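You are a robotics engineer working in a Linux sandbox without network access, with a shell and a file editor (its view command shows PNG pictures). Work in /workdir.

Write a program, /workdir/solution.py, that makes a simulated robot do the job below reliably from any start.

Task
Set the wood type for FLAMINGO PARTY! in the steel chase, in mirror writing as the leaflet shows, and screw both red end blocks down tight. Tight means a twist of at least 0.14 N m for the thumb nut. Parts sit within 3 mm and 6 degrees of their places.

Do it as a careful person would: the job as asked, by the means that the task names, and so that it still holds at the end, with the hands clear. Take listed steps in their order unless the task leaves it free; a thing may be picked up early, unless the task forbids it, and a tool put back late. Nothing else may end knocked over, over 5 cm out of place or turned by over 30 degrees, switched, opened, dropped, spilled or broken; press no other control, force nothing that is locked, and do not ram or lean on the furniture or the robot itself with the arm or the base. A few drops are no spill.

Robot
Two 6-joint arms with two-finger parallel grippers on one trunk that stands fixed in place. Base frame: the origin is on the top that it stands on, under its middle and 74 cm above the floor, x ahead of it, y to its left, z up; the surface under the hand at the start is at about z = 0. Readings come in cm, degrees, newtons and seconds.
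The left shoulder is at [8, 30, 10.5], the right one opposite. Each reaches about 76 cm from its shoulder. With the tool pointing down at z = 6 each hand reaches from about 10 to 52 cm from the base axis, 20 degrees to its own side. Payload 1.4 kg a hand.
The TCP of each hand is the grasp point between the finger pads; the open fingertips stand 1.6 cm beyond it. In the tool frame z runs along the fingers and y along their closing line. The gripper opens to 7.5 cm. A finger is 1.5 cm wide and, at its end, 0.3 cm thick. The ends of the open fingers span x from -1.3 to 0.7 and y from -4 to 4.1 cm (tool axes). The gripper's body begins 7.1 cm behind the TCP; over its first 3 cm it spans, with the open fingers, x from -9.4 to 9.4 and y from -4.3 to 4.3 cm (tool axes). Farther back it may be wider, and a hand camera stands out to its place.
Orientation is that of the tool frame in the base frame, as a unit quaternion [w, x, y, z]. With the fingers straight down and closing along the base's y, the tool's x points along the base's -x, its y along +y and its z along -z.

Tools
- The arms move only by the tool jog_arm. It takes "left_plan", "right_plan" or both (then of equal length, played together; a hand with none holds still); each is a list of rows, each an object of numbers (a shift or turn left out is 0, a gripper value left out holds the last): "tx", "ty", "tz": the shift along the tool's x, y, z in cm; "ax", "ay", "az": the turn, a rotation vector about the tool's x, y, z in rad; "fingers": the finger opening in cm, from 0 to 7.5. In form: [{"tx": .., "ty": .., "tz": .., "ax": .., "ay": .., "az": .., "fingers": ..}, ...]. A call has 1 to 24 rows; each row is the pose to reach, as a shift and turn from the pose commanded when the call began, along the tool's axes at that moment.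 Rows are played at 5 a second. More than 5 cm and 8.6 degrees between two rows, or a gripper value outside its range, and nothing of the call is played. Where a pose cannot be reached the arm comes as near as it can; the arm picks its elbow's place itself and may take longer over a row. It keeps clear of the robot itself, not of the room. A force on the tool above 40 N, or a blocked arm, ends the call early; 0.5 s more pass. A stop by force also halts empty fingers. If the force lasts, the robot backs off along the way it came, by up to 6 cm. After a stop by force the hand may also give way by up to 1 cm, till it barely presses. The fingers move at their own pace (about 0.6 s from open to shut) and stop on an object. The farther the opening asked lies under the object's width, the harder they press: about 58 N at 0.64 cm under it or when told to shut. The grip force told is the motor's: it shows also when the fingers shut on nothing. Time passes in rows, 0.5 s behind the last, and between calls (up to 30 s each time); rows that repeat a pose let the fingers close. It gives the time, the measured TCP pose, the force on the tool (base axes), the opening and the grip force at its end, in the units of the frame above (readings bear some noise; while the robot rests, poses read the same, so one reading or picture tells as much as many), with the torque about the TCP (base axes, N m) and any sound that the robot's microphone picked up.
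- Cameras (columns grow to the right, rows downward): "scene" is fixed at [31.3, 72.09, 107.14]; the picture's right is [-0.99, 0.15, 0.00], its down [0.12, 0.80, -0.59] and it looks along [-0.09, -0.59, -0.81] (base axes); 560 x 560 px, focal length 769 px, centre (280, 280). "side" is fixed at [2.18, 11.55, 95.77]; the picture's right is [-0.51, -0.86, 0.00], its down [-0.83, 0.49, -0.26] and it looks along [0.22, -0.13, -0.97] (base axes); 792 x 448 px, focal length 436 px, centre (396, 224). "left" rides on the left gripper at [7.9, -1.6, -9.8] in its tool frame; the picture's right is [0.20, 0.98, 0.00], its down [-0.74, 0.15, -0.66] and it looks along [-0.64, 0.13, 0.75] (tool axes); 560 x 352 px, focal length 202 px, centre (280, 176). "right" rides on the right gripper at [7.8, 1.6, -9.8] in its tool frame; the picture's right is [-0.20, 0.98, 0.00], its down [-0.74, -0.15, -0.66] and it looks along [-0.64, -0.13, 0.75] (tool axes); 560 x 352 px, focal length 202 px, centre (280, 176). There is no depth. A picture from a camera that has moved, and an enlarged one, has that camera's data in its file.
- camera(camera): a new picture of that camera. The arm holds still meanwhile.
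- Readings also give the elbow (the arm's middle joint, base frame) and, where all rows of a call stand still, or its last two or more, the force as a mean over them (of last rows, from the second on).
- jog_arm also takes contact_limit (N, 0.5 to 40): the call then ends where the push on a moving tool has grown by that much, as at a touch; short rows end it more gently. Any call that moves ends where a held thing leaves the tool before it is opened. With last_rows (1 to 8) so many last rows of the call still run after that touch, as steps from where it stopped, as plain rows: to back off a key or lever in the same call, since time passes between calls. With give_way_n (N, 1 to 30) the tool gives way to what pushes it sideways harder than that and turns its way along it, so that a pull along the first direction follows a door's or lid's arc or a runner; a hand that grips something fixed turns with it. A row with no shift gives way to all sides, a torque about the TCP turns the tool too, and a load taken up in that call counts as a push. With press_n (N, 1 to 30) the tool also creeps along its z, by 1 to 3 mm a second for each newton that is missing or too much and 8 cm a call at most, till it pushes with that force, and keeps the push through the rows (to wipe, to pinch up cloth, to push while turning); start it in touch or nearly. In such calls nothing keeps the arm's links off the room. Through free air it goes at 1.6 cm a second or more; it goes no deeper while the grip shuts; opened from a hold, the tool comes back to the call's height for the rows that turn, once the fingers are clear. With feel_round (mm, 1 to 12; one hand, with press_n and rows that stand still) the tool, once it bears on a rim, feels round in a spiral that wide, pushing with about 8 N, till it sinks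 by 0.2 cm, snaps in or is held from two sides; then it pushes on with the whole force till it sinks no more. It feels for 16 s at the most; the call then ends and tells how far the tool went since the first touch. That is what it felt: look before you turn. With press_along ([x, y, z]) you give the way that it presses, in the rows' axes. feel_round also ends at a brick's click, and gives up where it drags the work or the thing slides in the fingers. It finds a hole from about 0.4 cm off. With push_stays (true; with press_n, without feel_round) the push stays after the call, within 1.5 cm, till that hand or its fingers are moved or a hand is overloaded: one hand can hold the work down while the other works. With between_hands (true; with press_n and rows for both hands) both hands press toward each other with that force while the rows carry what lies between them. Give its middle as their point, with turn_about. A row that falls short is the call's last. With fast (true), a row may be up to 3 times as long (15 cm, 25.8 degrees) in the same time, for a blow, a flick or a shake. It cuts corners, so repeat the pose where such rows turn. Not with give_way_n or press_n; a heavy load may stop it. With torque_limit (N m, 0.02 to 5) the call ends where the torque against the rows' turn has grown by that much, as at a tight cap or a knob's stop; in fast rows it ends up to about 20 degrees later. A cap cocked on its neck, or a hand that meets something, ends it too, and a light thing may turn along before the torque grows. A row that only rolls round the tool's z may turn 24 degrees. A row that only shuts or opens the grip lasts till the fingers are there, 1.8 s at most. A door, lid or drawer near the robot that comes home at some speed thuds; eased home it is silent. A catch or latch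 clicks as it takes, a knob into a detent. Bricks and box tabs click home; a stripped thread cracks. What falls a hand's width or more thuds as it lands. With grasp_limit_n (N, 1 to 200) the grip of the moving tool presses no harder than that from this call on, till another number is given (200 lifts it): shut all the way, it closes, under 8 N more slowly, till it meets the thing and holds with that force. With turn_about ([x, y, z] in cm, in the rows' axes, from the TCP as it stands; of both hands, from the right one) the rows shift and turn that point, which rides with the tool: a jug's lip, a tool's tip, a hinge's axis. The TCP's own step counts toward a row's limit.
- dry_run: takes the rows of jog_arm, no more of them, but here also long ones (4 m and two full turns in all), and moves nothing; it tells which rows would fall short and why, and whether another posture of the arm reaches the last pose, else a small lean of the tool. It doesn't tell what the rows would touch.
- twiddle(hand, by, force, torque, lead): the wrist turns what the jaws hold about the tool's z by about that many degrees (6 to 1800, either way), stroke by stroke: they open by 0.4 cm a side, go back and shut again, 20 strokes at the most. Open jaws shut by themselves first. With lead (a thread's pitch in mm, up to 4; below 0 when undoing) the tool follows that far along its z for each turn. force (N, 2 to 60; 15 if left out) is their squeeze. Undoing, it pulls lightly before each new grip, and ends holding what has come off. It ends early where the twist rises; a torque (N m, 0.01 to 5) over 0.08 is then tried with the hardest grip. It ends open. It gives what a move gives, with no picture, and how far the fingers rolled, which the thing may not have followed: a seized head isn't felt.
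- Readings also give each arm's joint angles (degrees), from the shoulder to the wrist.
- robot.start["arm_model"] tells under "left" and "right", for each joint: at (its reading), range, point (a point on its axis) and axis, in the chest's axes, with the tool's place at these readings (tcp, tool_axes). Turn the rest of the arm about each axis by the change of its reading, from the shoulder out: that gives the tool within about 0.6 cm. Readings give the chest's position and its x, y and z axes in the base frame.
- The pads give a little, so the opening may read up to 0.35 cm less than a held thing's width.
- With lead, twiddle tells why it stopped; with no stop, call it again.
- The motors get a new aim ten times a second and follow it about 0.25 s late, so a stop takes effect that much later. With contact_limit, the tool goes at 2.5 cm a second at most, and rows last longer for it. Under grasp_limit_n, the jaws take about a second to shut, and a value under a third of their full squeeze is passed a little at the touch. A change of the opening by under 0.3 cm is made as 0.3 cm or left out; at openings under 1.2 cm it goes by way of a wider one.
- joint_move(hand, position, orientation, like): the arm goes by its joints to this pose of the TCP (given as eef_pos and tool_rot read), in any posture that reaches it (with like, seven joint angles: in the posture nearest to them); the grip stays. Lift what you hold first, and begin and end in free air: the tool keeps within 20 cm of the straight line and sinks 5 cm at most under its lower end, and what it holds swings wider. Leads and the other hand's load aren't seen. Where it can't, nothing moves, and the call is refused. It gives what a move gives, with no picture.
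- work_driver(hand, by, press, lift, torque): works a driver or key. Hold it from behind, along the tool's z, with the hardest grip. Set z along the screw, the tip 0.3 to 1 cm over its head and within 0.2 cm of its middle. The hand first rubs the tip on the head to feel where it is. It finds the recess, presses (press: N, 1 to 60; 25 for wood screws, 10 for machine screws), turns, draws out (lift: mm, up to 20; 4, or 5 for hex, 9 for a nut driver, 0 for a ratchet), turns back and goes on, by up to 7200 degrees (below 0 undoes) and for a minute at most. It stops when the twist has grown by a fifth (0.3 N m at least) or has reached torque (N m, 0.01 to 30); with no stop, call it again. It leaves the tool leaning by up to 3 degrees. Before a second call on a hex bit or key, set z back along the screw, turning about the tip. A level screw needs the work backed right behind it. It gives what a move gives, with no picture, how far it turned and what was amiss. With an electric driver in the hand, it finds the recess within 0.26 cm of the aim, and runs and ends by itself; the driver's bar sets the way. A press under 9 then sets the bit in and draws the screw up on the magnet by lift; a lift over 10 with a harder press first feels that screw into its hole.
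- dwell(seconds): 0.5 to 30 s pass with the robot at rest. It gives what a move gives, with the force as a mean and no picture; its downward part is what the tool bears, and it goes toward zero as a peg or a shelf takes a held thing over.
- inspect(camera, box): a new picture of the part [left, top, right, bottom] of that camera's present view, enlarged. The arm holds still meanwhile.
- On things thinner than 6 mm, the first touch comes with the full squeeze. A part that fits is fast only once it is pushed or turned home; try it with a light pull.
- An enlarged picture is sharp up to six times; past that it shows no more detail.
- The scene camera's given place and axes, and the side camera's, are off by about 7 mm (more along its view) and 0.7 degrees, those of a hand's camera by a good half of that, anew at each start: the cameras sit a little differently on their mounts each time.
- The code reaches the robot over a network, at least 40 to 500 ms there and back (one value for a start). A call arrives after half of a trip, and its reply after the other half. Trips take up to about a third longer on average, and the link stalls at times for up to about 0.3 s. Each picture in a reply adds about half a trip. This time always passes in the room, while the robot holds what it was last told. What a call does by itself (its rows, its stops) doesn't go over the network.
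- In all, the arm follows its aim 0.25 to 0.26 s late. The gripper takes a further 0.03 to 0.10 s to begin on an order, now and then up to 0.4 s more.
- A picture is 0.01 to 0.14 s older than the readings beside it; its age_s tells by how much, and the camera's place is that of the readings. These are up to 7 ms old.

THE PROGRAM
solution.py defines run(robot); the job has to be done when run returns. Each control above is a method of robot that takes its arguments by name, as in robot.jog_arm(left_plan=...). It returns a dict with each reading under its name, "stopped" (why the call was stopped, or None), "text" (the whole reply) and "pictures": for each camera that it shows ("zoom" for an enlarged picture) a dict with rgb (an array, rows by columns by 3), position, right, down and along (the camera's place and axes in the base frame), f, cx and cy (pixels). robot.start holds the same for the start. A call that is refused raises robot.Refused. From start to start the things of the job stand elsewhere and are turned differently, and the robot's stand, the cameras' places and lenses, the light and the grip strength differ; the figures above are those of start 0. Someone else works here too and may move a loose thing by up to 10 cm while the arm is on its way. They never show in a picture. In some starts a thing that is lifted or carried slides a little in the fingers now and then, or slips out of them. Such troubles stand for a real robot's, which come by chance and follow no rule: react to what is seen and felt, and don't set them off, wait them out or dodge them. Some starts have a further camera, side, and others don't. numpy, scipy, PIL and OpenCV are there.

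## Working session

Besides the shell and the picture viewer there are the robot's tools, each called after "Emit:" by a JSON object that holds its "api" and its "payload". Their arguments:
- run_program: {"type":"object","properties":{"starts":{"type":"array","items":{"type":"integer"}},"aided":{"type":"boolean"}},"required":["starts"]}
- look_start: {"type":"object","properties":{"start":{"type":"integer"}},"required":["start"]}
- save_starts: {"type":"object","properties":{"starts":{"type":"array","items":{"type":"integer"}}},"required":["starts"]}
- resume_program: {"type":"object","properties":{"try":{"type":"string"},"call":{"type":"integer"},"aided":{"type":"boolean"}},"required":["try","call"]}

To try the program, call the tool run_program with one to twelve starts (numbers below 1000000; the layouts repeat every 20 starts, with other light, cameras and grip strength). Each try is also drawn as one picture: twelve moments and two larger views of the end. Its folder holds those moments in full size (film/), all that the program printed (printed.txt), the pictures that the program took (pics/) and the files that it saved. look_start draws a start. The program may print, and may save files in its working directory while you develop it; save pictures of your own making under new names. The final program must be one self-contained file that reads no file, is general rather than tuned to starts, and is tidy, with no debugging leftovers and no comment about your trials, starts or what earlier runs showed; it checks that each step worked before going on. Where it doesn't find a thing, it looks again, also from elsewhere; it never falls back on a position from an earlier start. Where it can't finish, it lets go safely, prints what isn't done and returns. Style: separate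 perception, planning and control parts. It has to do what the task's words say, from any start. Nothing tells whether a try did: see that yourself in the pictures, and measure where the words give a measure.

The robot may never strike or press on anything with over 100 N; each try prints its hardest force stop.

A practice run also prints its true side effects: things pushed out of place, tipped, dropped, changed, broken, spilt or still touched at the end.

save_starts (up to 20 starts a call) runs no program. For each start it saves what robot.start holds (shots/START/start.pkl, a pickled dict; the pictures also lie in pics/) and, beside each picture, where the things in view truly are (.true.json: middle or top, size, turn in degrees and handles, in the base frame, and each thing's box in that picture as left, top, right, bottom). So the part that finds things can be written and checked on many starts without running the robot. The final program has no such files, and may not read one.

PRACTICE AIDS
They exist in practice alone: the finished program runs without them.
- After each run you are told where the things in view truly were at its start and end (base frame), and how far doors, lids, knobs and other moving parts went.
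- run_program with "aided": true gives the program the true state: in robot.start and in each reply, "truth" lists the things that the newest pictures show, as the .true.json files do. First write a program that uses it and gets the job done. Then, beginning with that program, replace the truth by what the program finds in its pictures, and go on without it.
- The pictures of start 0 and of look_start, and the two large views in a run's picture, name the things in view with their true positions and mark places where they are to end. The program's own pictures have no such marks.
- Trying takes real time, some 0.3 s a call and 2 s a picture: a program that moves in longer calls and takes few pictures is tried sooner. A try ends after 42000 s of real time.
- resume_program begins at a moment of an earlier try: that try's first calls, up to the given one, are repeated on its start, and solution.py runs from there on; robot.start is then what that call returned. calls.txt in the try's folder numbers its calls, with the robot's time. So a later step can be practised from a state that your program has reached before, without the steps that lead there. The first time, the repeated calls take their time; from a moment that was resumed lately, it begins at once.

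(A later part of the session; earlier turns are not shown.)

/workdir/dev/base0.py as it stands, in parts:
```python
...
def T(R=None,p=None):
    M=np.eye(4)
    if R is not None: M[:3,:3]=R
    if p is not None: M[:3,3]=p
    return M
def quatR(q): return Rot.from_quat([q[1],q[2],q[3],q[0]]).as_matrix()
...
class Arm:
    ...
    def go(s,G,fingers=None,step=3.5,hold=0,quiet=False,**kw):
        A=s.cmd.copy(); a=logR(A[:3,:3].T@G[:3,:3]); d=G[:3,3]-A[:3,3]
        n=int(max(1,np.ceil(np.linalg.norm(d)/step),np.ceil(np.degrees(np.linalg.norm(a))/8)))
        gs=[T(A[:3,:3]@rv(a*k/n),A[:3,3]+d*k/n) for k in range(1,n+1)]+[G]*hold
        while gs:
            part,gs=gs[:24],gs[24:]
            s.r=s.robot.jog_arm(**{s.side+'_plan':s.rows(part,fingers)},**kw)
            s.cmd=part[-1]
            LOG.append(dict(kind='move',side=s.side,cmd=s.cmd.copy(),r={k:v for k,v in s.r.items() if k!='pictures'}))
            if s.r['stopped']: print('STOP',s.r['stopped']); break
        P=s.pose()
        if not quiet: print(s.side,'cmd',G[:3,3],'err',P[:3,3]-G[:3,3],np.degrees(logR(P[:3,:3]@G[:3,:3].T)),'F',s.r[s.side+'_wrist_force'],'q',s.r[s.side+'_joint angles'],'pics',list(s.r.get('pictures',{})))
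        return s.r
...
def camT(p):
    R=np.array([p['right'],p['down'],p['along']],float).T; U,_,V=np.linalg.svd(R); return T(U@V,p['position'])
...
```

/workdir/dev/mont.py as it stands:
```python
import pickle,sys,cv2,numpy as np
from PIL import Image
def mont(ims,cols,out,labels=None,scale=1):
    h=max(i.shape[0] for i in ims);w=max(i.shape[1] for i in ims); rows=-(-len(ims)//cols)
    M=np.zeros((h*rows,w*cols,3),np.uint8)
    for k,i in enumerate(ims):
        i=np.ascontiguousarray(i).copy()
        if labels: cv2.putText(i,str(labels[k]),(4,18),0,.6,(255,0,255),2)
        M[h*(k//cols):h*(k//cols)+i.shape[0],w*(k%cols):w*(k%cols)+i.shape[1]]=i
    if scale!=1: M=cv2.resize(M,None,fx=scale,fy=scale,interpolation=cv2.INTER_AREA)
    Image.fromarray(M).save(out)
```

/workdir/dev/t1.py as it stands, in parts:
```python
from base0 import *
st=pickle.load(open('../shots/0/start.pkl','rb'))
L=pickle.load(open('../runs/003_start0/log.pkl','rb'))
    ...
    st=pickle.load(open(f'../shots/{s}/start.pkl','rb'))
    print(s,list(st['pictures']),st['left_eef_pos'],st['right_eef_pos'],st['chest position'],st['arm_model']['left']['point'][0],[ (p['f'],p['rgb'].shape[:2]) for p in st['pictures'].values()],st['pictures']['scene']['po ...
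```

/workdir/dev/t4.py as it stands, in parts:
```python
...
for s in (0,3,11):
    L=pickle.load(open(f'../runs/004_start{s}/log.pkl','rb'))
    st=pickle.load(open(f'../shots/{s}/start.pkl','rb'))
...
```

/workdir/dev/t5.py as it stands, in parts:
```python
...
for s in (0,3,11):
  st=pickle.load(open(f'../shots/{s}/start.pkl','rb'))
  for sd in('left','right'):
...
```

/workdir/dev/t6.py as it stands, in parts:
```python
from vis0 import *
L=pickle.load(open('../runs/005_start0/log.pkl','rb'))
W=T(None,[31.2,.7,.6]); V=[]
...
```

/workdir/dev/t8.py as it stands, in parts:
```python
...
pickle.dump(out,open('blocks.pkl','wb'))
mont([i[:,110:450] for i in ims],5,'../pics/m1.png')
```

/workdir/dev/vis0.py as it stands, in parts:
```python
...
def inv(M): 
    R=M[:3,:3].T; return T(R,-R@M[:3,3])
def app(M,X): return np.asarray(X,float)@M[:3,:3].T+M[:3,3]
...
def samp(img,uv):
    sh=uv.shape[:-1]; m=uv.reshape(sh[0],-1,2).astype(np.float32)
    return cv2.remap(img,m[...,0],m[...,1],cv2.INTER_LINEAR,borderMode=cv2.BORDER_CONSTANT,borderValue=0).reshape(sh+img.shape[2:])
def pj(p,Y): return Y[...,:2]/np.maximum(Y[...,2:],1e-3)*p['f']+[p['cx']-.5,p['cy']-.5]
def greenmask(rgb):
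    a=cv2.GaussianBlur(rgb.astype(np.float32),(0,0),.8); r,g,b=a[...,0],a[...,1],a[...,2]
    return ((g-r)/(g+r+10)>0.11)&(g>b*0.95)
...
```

View /workdir/pics/m1.png

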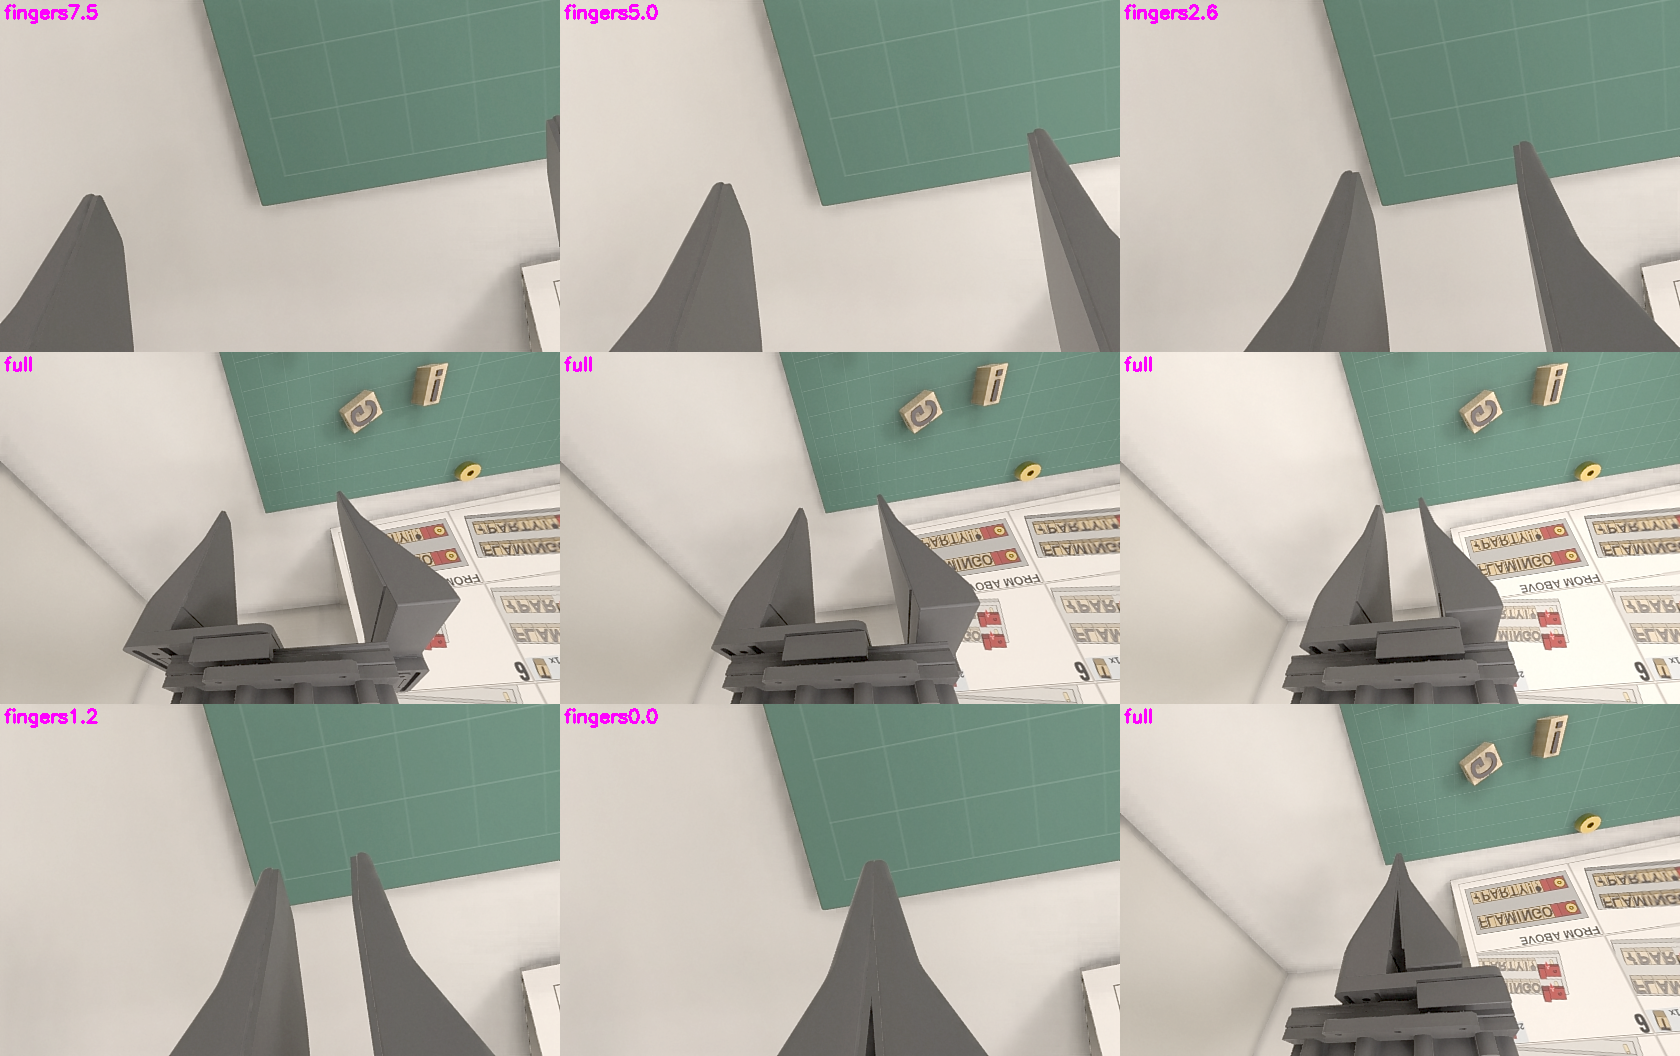

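```bash
cd /workdir/dev; cat > t10.py <<'E'
from vis0 import *
from mont import mont
L=pickle.load(open('../runs/005_start0/log.pkl','rb'))
# finger profile: rectify on the plane of the fingers
ims=[]
for i,ax in ((91,0),(94,1)):
    p=L[i]['pic']; r=L[i]['r']; Tl=T(quatR(r['left_tool_rot']),r['left_eef_pos']); M=inv(camT(p))@Tl
    s=50; A,Z=np.meshgrid(np.arange(-5,5,1/s),np.arange(-5,4,1/s))
    P=np.dstack([A,A*0-1.5,Z]) if ax==0 else np.dstack([A*0,A,Z])
    im=samp(p['rgb'],pj(p,app(M,P))).copy(); im=(255*(im/255.)**.6).astype(np.uint8)
    for k in range(0,500,s): cv2.line(im,(k,0),(k,450),(0,160,255),1); cv2.line(im,(0,k),(500,k),(0,160,255),1)
    ims.append(im)
# colour chroma plots
H=np.zeros((450,500,3),np.float32); gs=[]
import json
for s in range(20):
    st=pickle.load(open(f'../shots/{s}/start.pkl','rb'))
    for c,p in st['pictures'].items():
        g=cv2.erode(greenmask(p['rgb']).astype(np.uint8),np.ones((5,5)))>0
        m=np.median(p['rgb'][g],0); l=np.log(m+4); gs.append(np.r_[m,l[0]-l[1],l[1]-l[2]])
gs=np.array(gs); print(gs.mean(0),gs.std(0),gs.min(0),gs.max(0))
for s in (0,3,11):
  for e in pickle.load(open(f'../runs/004_start{s}/log.pkl','rb')):
    if e['kind']!='pic': continue
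    a=cv2.GaussianBlur(e['pic']['rgb'].astype(np.float32),(0,0),.7); l=np.log(a+4); A=l[...,0]-l[...,1];B=l[...,1]-l[...,2]
    g=greenmask(e['pic']['rgb']); 
    if g.sum()<500: continue
    A=A-np.median(A[g])-.47;B=B-np.median(B[g])+.18
    h,_,_=np.histogram2d(B.ravel(),A.ravel(),(450,500),((-.4,1.4),(-.7,1.3))); H[...,(0,3,11).index(s)]+=h
H=(np.log1p(H)/np.log(3000)).clip(0,1)*255; H=H.astype(np.uint8)
for v in (0,.5,1): cv2.line(H,(int((v+.7)*250),0),(int((v+.7)*250),450),(90,90,90)); cv2.line(H,(0,int((v+.4)*250)),(500,int((v+.4)*250)),(90,90,90))
ims.append(H); mont(ims,3,'../pics/m1.png')
# leaflet corners from two fixed cameras, start 0
st=pickle.load(open('../shots/0/start.pkl','rb'))
def ray(p,u): C=camT(p); return C[:3,3],C[:3,:3]@np.array([(u[0]-p['cx'])/p['f'],(u[1]-p['cy'])/p['f'],1])
p=st['pictures']['side']
for u in ((273.5,178.5),(421.5,92.5)):
    o,d=ray(p,u); print('bottom',o+d*(0.3-o[2])/d[2]-[31.2,.5,.6])
o,d=ray(p,(194,63)); print('top',o+d*(19.6-o[1])/d[1]-[31.2,.5,.6])
E
python3 t10.py
```

```text
[48.33 77.74 65.09 -0.45  0.17] [6.43 9.34 8.   0.04 0.04] [35.   61.   52.   -0.57  0.09] [ 66.   106.    91.    -0.36   0.26]
bottom [16.68 17.35 -0.3 ]
bottom [ 18.49 -24.11  -0.3 ]
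top [39.45 19.1  16.94]
```

View /workdir/pics/m1.png

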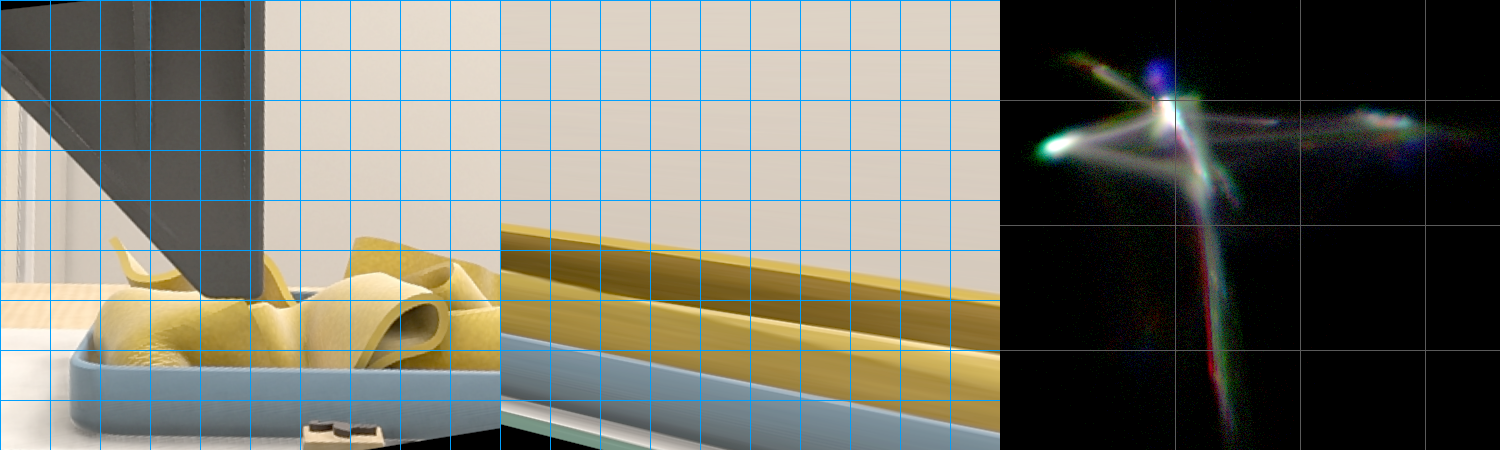

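```bash
cd /workdir; ls; ls dev runs; cat dev/base0.py
```

```text
dev
pics
runs
shots
show_true.py
solution.py
start0
dev:
base0.py
blocks.pkl
cal.pkl
glyphs.pkl
mont.py
t1.py
t10.py
t2.py
t3.py
t4.py
t5.py
t6.py
t7.py
t8.py
t9.py
views.pkl
vis0.py

runs:
002_start0
003_start0
004_start0
004_start11
004_start3
005_start0
import numpy as np, pickle, time, os
from scipy.spatial.transform import Rotation as Rot
np.set_printoptions(precision=2,suppress=True,linewidth=200)
def T(R=None,p=None):
    M=np.eye(4)
    if R is not None: M[:3,:3]=R
    if p is not None: M[:3,3]=p
    return M
def quatR(q): return Rot.from_quat([q[1],q[2],q[3],q[0]]).as_matrix()
def Rquat(R):
    q=Rot.from_matrix(R).as_quat(); return [float(q[3]),float(q[0]),float(q[1]),float(q[2])]
def rv(v): return Rot.from_rotvec(v).as_matrix()
def logR(R): return Rot.from_matrix(R).as_rotvec()
def down(psi,lean=0):
    return rv([0,0,np.radians(psi)])@np.diag([-1.,1,-1])@rv([0,np.radians(lean),0])
LOG=[]
class Arm:
    def __init__(s,robot,side):
        s.robot=robot; s.side=side; s.r=robot.start; s.cmd=s.pose()
    def pose(s): return T(quatR(s.r[s.side+'_tool_rot']),s.r[s.side+'_eef_pos'])
    def rows(s,goals,fingers=None):
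        out=[]
        for G in goals:
            D=np.linalg.inv(s.cmd)@G; a=logR(D[:3,:3])
            row=dict(tx=D[0,3],ty=D[1,3],tz=D[2,3],ax=a[0],ay=a[1],az=a[2])
            if fingers is not None: row['fingers']=fingers
            out.append({k:float(v) for k,v in row.items()})
        return out
    def go(s,G,fingers=None,step=3.5,hold=0,quiet=False,**kw):
        A=s.cmd.copy(); a=logR(A[:3,:3].T@G[:3,:3]); d=G[:3,3]-A[:3,3]
        n=int(max(1,np.ceil(np.linalg.norm(d)/step),np.ceil(np.degrees(np.linalg.norm(a))/8)))
        gs=[T(A[:3,:3]@rv(a*k/n),A[:3,3]+d*k/n) for k in range(1,n+1)]+[G]*hold
        while gs:
            part,gs=gs[:24],gs[24:]
            s.r=s.robot.jog_arm(**{s.side+'_plan':s.rows(part,fingers)},**kw)
            s.cmd=part[-1]
            LOG.append(dict(kind='move',side=s.side,cmd=s.cmd.copy(),r={k:v for k,v in s.r.items() if k!='pictures'}))
            if s.r['stopped']: print('STOP',s.r['stopped']); break
        P=s.pose()
        if not quiet: print(s.side,'cmd',G[:3,3],'err',P[:3,3]-G[:3,3],np.degrees(logR(P[:3,:3]@G[:3,:3].T)),'F',s.r[s.side+'_wrist_force'],'q',s.r[s.side+'_joint angles'],'pics',list(s.r.get('pictures',{})))
        return s.r
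    def pic(s,box=None,cam=None,tag=''):
        cam=cam or s.side
        r=s.robot.camera(camera=cam) if box is None else s.robot.inspect(camera=cam,box=box)
        p=list(r['pictures'].values())[0]
        LOG.append(dict(kind='pic',cam=cam,side=s.side,box=box,pic=p,tag=tag,cmd=s.cmd.copy(),truth=r.get('truth'),r={k:v for k,v in s.r.items() if k!='pictures'}))
        return p
def save(name='log.pkl'):
    pickle.dump(LOG,open(name,'wb'))
class Kin:
    def __init__(s,start,side):
        m=start['arm_model'][side]; idx=[0,1,3,4,5,6]; s.idx=idx
        s.at=np.array(m['at'])[idx]; s.lim=np.array(m['range'])[idx]
        c=np.array(start['chest position'])
        s.pt=np.array(m['point'])[idx]+c; s.ax=np.array(m['axis'])[idx]; s.ax/=np.linalg.norm(s.ax,axis=1)[:,None]
        U,_,V=np.linalg.svd(np.array(m['tool_axes']).T); s.M=T(U@V,np.array(m['tcp'])+c)
    def fk(s,q,jac=False):
        G=np.eye(4); A=[];P=[]
        for i in range(6):
            A.append(G[:3,:3]@s.ax[i]); P.append(G[:3,:3]@s.pt[i]+G[:3,3])
            R=rv(s.ax[i]*np.radians(q[i]-s.at[i])); G=G@T(R,s.pt[i]-R@s.pt[i])
        G=G@s.M
        if not jac: return G
        A=np.array(A);P=np.array(P)
        return G,np.vstack([np.cross(A,G[:3,3]-P).T,A.T])
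    def ik(s,G,q0=None,it=40):
        q=np.array(s.at if q0 is None else q0,float)
        for _ in range(it):
            F,J=s.fk(q,True); e=np.r_[G[:3,3]-F[:3,3],10*logR(G[:3,:3]@F[:3,:3].T)]; J=J.copy(); J[3:]*=10
            if np.linalg.norm(e)<1e-3: break
            d=np.degrees(np.linalg.solve(J.T@J+0.05*np.eye(6),J.T@e)); q+=d*min(1,25/np.abs(d).max())
        return q,np.linalg.norm(e)
    def margin(s,q): return np.minimum(q-s.lim[:,0],s.lim[:,1]-q)
def camT(p):
    R=np.array([p['right'],p['down'],p['along']],float).T; U,_,V=np.linalg.svd(R); return T(U@V,p['position'])
def Kmat(p): return np.array([[p['f'],0,p['cx']-.5],[0,p['f'],p['cy']-.5],[0,0,1]])
def proj(p,C,X):
    Y=(np.asarray(X,float)-C[:3,3])@C[:3,:3]; return Y[...,:2]/Y[...,2:]*p['f']+[p['cx']-.5,p['cy']-.5]
def topview(p,C,z,x0,x1,y0,y1,s):
    import cv2
    X,Y=np.meshgrid(np.arange(x1,x0,-1/s),np.arange(y1,y0,-1/s),indexing='ij')
    uv=proj(p,C,np.dstack([X,Y,np.full_like(X,z)])).astype(np.float32)
    return cv2.remap(p['rgb'],uv[...,0],uv[...,1],cv2.INTER_CUBIC)
```

```bash
cd /workdir; cat dev/vis0.py; cat dev/t5.py; cat dev/t7.py
```

```text
from base0 import *
import cv2
from scipy.ndimage import gaussian_filter1d
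def inv(M): 
    R=M[:3,:3].T; return T(R,-R@M[:3,3])
def app(M,X): return np.asarray(X,float)@M[:3,:3].T+M[:3,3]
def exp6(d): return T(rv(d[3:]),d[:3])
def log6(M): return np.r_[M[:3,3],logR(M[:3,:3])]
def samp(img,uv):
    sh=uv.shape[:-1]; m=uv.reshape(sh[0],-1,2).astype(np.float32)
    return cv2.remap(img,m[...,0],m[...,1],cv2.INTER_LINEAR,borderMode=cv2.BORDER_CONSTANT,borderValue=0).reshape(sh+img.shape[2:])
def pj(p,Y): return Y[...,:2]/np.maximum(Y[...,2:],1e-3)*p['f']+[p['cx']-.5,p['cy']-.5]
def greenmask(rgb):
    a=cv2.GaussianBlur(rgb.astype(np.float32),(0,0),.8); r,g,b=a[...,0],a[...,1],a[...,2]
    return ((g-r)/(g+r+10)>0.11)&(g>b*0.95)
def jac(p,M,X,n):
    # M: object in camera; perturbation in the object's frame
    Y=app(M,X); z=Y[:,2:]
    g=np.c_[n*p['f']/z,-(n*Y[:,:2]).sum(1,keepdims=True)*p['f']/z**2]@M[:3,:3]
    return np.c_[g,np.cross(X,g)]
MX,MY=15,33
def gridsegs():
    A=[];B=[]
    for x in range(-14,15,2):
        for y in range(-32,32,2): A.append([x,y+.15,0]);B.append([x,y+1.85,0])
    for y in range(-32,33,2):
        for x in range(-14,14,2): A.append([x+.15,y,0]);B.append([x+1.85,y,0])
    return np.array(A),np.array(B)
GA,GB=gridsegs()
def grid_meas(p,M,ridge,ok,rng):
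    a,b=app(M,GA),app(M,GB); k=(a[:,2]>3)&(b[:,2]>3)
    ua,ub=pj(p,a),pj(p,b); h,w=ridge.shape; mid=(ua+ub)/2; L=np.linalg.norm(ub-ua,axis=1)
    k&=(mid[:,0]>0)&(mid[:,0]<w)&(mid[:,1]>0)&(mid[:,1]<h)&(L>5)
    ua,ub,L=ua[k],ub[k],L[k]; X=(GA[k]+GB[k])/2; d=(ub-ua)/L[:,None]; n=np.c_[-d[:,1],d[:,0]]
    side=np.cross(GB[k]-GA[k],[0,0,1])/1.7
    pitch=np.abs(((pj(p,app(M,X+side*.1))-pj(p,app(M,X)))*n).sum(1))*20
    t=np.linspace(0,1,14); R=int(np.ceil(rng)); o=np.arange(-R-1,R+1.01,.5)
    uv=ua[:,None,None]+(ub-ua)[:,None,None]*t[None,:,None,None]+n[:,None,None]*o[None,None,:,None]
    v=samp(ridge,uv); m=samp(ok,uv)>.99; c=m.sum(1)
    pr=(v*m).sum(1)/np.maximum(c,1); good=(c>=8)&(np.abs(o)[None]<=np.minimum(rng,pitch*.45)[:,None])
    i=np.clip(np.argmax(np.where(good,pr,-9),1),1,len(o)-2); j=np.arange(len(i))
    y0,y1,y2=pr[j,i-1],pr[j,i],pr[j,i+1]
    val=good[j,i]&(y1>=y0)&(y1>=y2)&(y1>0)&(pitch>6)&(c[j,i-1]>=8)&(c[j,i+1]>=8)
    off=o[i]+.25*(y0-y2)/np.minimum(y0-2*y1+y2,-1e-6)
    tgt=ua+n*off[:,None]
    return X[val],n[val],(tgt*n).sum(1)[val],y1[val],(good.any(1)&(pitch>6)).sum()
def border_meas(p,M,green,rng):
    X=[];D=[]
    for sx in(-1,1):
        for y in np.arange(-32.5,33,1.): X.append([sx*MX,y,0]);D.append([sx,0,0])
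        for x in np.arange(-14.5,15,1.): X.append([x,sx*MY,0]);D.append([0,sx,0])
    X=np.array(X,float);D=np.array(D,float); Y=app(M,X); u=pj(p,Y); h,w=green.shape
    k=(Y[:,2]>3)&(u[:,0]>-rng)&(u[:,0]<w+rng)&(u[:,1]>-rng)&(u[:,1]<h+rng); X,D,u=X[k],D[k],u[k]
    if not len(X): return X,np.zeros((0,2)),np.zeros(0)
    d=pj(p,app(M,X+np.cross(D,[0,0,.1])))-u; n=np.c_[-d[:,1],d[:,0]]; n/=np.linalg.norm(n,axis=1)[:,None]
    n*=np.sign(((pj(p,app(M,X+D*.1))-u)*n).sum(1))[:,None]
    o=np.arange(-rng-5,rng+6.); uv=u[:,None]+n[:,None]*o[None,:,None]
    g=samp(green.astype(np.float32),uv)>.5; br=samp(p['rgb'].min(2),uv)>70
    hit=g[:,:-6]&g[:,2:-4]&~g[:,3:-3]&br[:,6:]&~g[:,6:]
    i=hit.shape[1]-1-np.argmax(hit[:,::-1],1); val=hit.any(1)
    return X[val],n[val],((u*n).sum(1)+o[i+2])[val]
def solve(p,M,X,n,c,w,sig,M0=None,Q=None,it=4):
    for _ in range(it):
        r=c-(pj(p,app(M,X))*n).sum(1); J=jac(p,M,X,n); W=w/sig**2/(1+(r/sig/2)**2)**2
        H=J.T@(J*W[:,None]); g=J.T@(W*r)
        if Q is not None:
            Jp=Q[1]; e=log6(M0@inv(M)); H=H+Jp(M).T@Q[0]@Jp(M); g=g+Jp(M).T@Q[0]@e
        M=M@exp6(np.linalg.solve(H+1e-6*np.eye(6),g))
    return M,r,H
def Ad(M):
    R=M[:3,:3];t=M[:3,3]; S=np.array([[0,-t[2],t[1]],[t[2],0,-t[0]],[-t[1],t[0],0]]); A=np.zeros((6,6)); A[:3,:3]=R;A[3:,3:]=R;A[:3,3:]=S@R; return A
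def prep(p):
    gr=greenmask(p['rgb']); ok=cv2.erode(gr.astype(np.uint8),np.ones((5,5))).astype(np.float32)
    g=np.log(p['rgb'].astype(np.float32)@np.float32([.4,.4,.2])+10)
    s=max(1,p['f']/400)
    nb=lambda s: cv2.GaussianBlur(g*ok,(0,0),s)/np.maximum(cv2.GaussianBlur(ok,(0,0),s),1e-3)
    return gr,ok,np.clip((nb(.7*s)-nb(2.2*s))*100,-6,6)
def locate(p,M0,starts=30,rs=np.random.default_rng(0),sp=.7,sa=3):
    gr,ok,ridge=prep(p); Q=(np.diag([1/sp**2]*3+[1/np.radians(sa)**2]*3),Ad); best=None
    Mb=M0
    for rng in (40,20,8):
        X,n,c=border_meas(p,Mb,gr,rng)
        if len(X): Mb,r,H=solve(p,Mb,X,n,c,np.full(len(X),.2),rng/6,M0,Q)
    Xb,nb,cb=border_meas(p,Mb,gr,5); Mb,r,H=solve(p,Mb,Xb,nb,cb,np.full(len(Xb),.1),1,M0,Q)
    Lc=np.linalg.cholesky(np.linalg.inv(H))
    for s in range(starts):
        M=Mb@exp6(Lc@rs.normal(size=6)*(s>0))
        for rng,sig in((8,2.5),(6,1.5),(4,1),(3,.6),(2,.4),(1.5,.25)):
            X,n,c,y,N=grid_meas(p,M,ridge,ok,rng)
            M,r,H=solve(p,M,X,n,c,np.minimum(y,2)**2/4,sig,M0,Q,it=2)
        inl=np.abs(r)<.5; sc=np.minimum(y,2)[inl].sum()
        X2,n2,c2=border_meas(p,M,gr,2); sc+=len(X2)
        if best is None or sc>best[0]: best=(sc,M,inl.sum(),N,np.median(np.abs(r)),len(X2),len(Xb),s)
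        if inl.sum()>.7*N and len(X2)>=.8*len(Xb): break
    return best
from vis0 import *
from scipy.optimize import least_squares
cal=pickle.load(open('cal.pkl','rb'))
for s in (0,3,11):
  st=pickle.load(open(f'../shots/{s}/start.pkl','rb'))
  for sd in('left','right'):
    K=Kin(st,sd); D=[v for k,v in cal.items() if k[0]==s and v[0]==sd]
    X0=D[0][2]
    if s==0: print(X0.round(4))
    def res(x,full=True):
        R=[]
        for _,Tt,X,Ct,q,W,_ in D:
            q,_=K.ik(Tt,np.array(q)[K.idx]); F,J=K.fk(q,True)
            tau=-J[2]/30
            dq=x[:6]+np.r_[0,x[12]*tau[1],x[13]*tau[2],0,0,0]
            G=K.fk(q+dq)@X@exp6(np.r_[x[6:9],np.radians(x[9:12])])
            Gt=T(rv([0,0,np.radians(x[16])]),[x[14],x[15],0])@Ct
            a=G@inv(X); b=Gt@inv(X)
            R.append(np.r_[(b[:3,3]-a[:3,3])/.03,np.degrees(logR(b[:3,:3]@a[:3,:3].T))/.1])
        R=np.array(R)
        return np.r_[R.ravel(),x[:6]/2,x[6:9]/.4,x[9:12]/.4,x[12:14]/1,x[14:16]/.05,x[16]/.3] if full else R*np.r_[[.03]*3,[.1]*3]
    o=least_squares(res,np.zeros(17)); x=o.x
    print(s,sd,'dq',x[:6],'mount',x[6:12],'sag',x[12:14],x[14:]); print('   rms',np.sqrt((res(x,False)**2).mean(0)).round(3)*10)
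from vis0 import *
from scipy.optimize import least_squares
from mont import mont
V=pickle.load(open('views.pkl','rb'))
def poly(P,step=.15,closed=True):
    P=np.array(P,float); out=[]
    for a,b in zip(P,np.roll(P,-1,0)) if closed else zip(P[:-1],P[1:]):
        out.append((a,b))
    return out
def rect(x0,x1,y0,y1,z): return poly([[x0,y0,z],[x1,y0,z],[x1,y1,z],[x0,y1,z]])
def circ(x,y,z,r,n=24): a=np.arange(n)*2*np.pi/n; return poly(np.c_[x+r/np.cos(np.pi/n)**.67*np.cos(a),y+r/np.cos(np.pi/n)**.67*np.sin(a),np.full(n,z)])
def fit(model,x0,views,names,rngs=(12,6,3,2),step=.12):
    x=np.array(x0,float); S0=model(x); cnt=[max(1,int(np.linalg.norm(b-a)/step)) for a,b in S0]
    def pts(x):
        S=model(x); return np.vstack([a+(b-a)*((np.arange(n)+.5)/n)[:,None] for (a,b),n in zip(S,cnt)]),np.vstack([np.tile(b-a,(n,1)) for (a,b),n in zip(S,cnt)])
    for rng in rngs:
        X,D=pts(x); ms=[]
        for i,tag,p,C in views:
            M=inv(C); u=pj(p,app(M,X)); d=pj(p,app(M,X+D*1e-3))-u; d/=np.linalg.norm(d,axis=1)[:,None]; n=np.c_[-d[:,1],d[:,0]]
            k=np.where((u[:,0]>rng+3)&(u[:,0]<557-rng)&(u[:,1]>rng+3)&(u[:,1]<349-rng))[0]
            if not len(k): continue
            o=np.arange(-rng-1,rng+1.01,.5); img=cv2.GaussianBlur(p['rgb'].astype(np.float32),(0,0),.8)
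            pr=sum(samp(img,u[k,None]+n[k,None]*o[None,:,None]+d[k,None]*t) for t in(-2,0,2))/3
            g=np.linalg.norm(pr[:,2:]-pr[:,:-2],axis=2); o=o[1:-1]; j=np.arange(len(k)); a=np.argmax(g*np.exp(-(o/rng)**2/2),1).clip(1,len(o)-2)
            y0,y1,y2=g[j,a-1],g[j,a],g[j,a+1]; off=o[a]+np.clip(.25*(y0-y2)/np.minimum(y0-2*y1+y2,-1e-6),-1,1); v=y1>5
            ms.append((p,M,k[v],n[k][v],((u[k]*n[k]).sum(1)+off)[v]))
        def res(x):
            X,_=pts(x); return np.concatenate([c-(pj(p,app(M,X[k]))*n).sum(1) for p,M,k,n,c in ms]+[(x-x0)*.3])
        o=least_squares(res,x,loss='cauchy',f_scale=rng/4); x=o.x
    print({a:round(float(b),3) for a,b in zip(names.split(),x)},'med',np.median(np.abs(o.fun)).round(2))
    ims=[]
    for i,tag,p,C in views:
        im=p['rgb'].copy()
        for a,b in model(x):
            u=pj(p,app(inv(C),np.array([a,b]))); cv2.line(im,*[tuple(int(v*16) for v in q) for q in np.clip(u,-5e3,5e3)],(0,255,255),1,cv2.LINE_AA,4)
        ims.append(im)
    return x,ims
def place(S,x,y,yaw): M=T(rv([0,0,np.radians(yaw)]),[x,y,0]); return [(app(M,a),app(M,b)) for a,b in S]
def sel(*t): return [v for v in V if v[1] in t]
if __name__=='__main__':
    def chase(x):
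        cx,cy,yaw,hw,hl,H,p,w,ya,yb,sy,sz,sr=x
        S=rect(-hw,hw,-hl,hl,H)+rect(p-w/2,p+w/2,ya,yb,H)+rect(-p-w/2,-p+w/2,ya,yb,H)+circ(p,sy,sz,sr)+circ(-p,sy,sz,sr)
        return place(S,cx,cy,yaw)
    vs=sel('c1','c2','s1','s2','chaseL','chaseR')
    x,i1=fit(chase,[-5,0,0,5,10.4,1.1,2.7,2.75,-9.6,9.6,8.3,2.25,.25],vs,'cx cy yaw hw hl H p w ya yb sy sz sr',rngs=(20,12,6,3,2))
    def end(x):
        cx,cy,yaw,w,l1,l2,h1,h2,r,l0=x
        return place(rect(-w/2,w/2,-l1,l0,h1)[:3]+rect(-w/2,w/2,-l2,-l1,h2)+circ(0,0,h1,r)+rect(-w/2,w/2,-l1,l0,h1)[3:],cx,cy,yaw)
    x,i2=fit(end,[6,11.1,0,2.6,2.0,3.3,.9,2.1,.35,1.1],sel('end'),'cx cy yaw w l1 l2 h1 h2 r l0',rngs=(30,20,12,6,3,2))
    x,i3=fit(end,[6,3.1,0,2.6,2.0,3.3,.9,2.1,.35,1.1],sel('end2'),'cx cy yaw w l1 l2 h1 h2 r l0',rngs=(30,20,12,6,3,2))
    x,i4=fit(lambda x:circ(x[0],x[1],x[2],x[3])+circ(x[0],x[1],x[2],x[4]),[10.4,10,1,.9,.3],sel('nut'),'x y h R r',rngs=(40,20,12,6,3,2))
    mont([im for im,v in zip(i1,vs) if v[1] in('c1','s1')]+i2+i3+i4,4,'../pics/m1.png',scale=.8)
```

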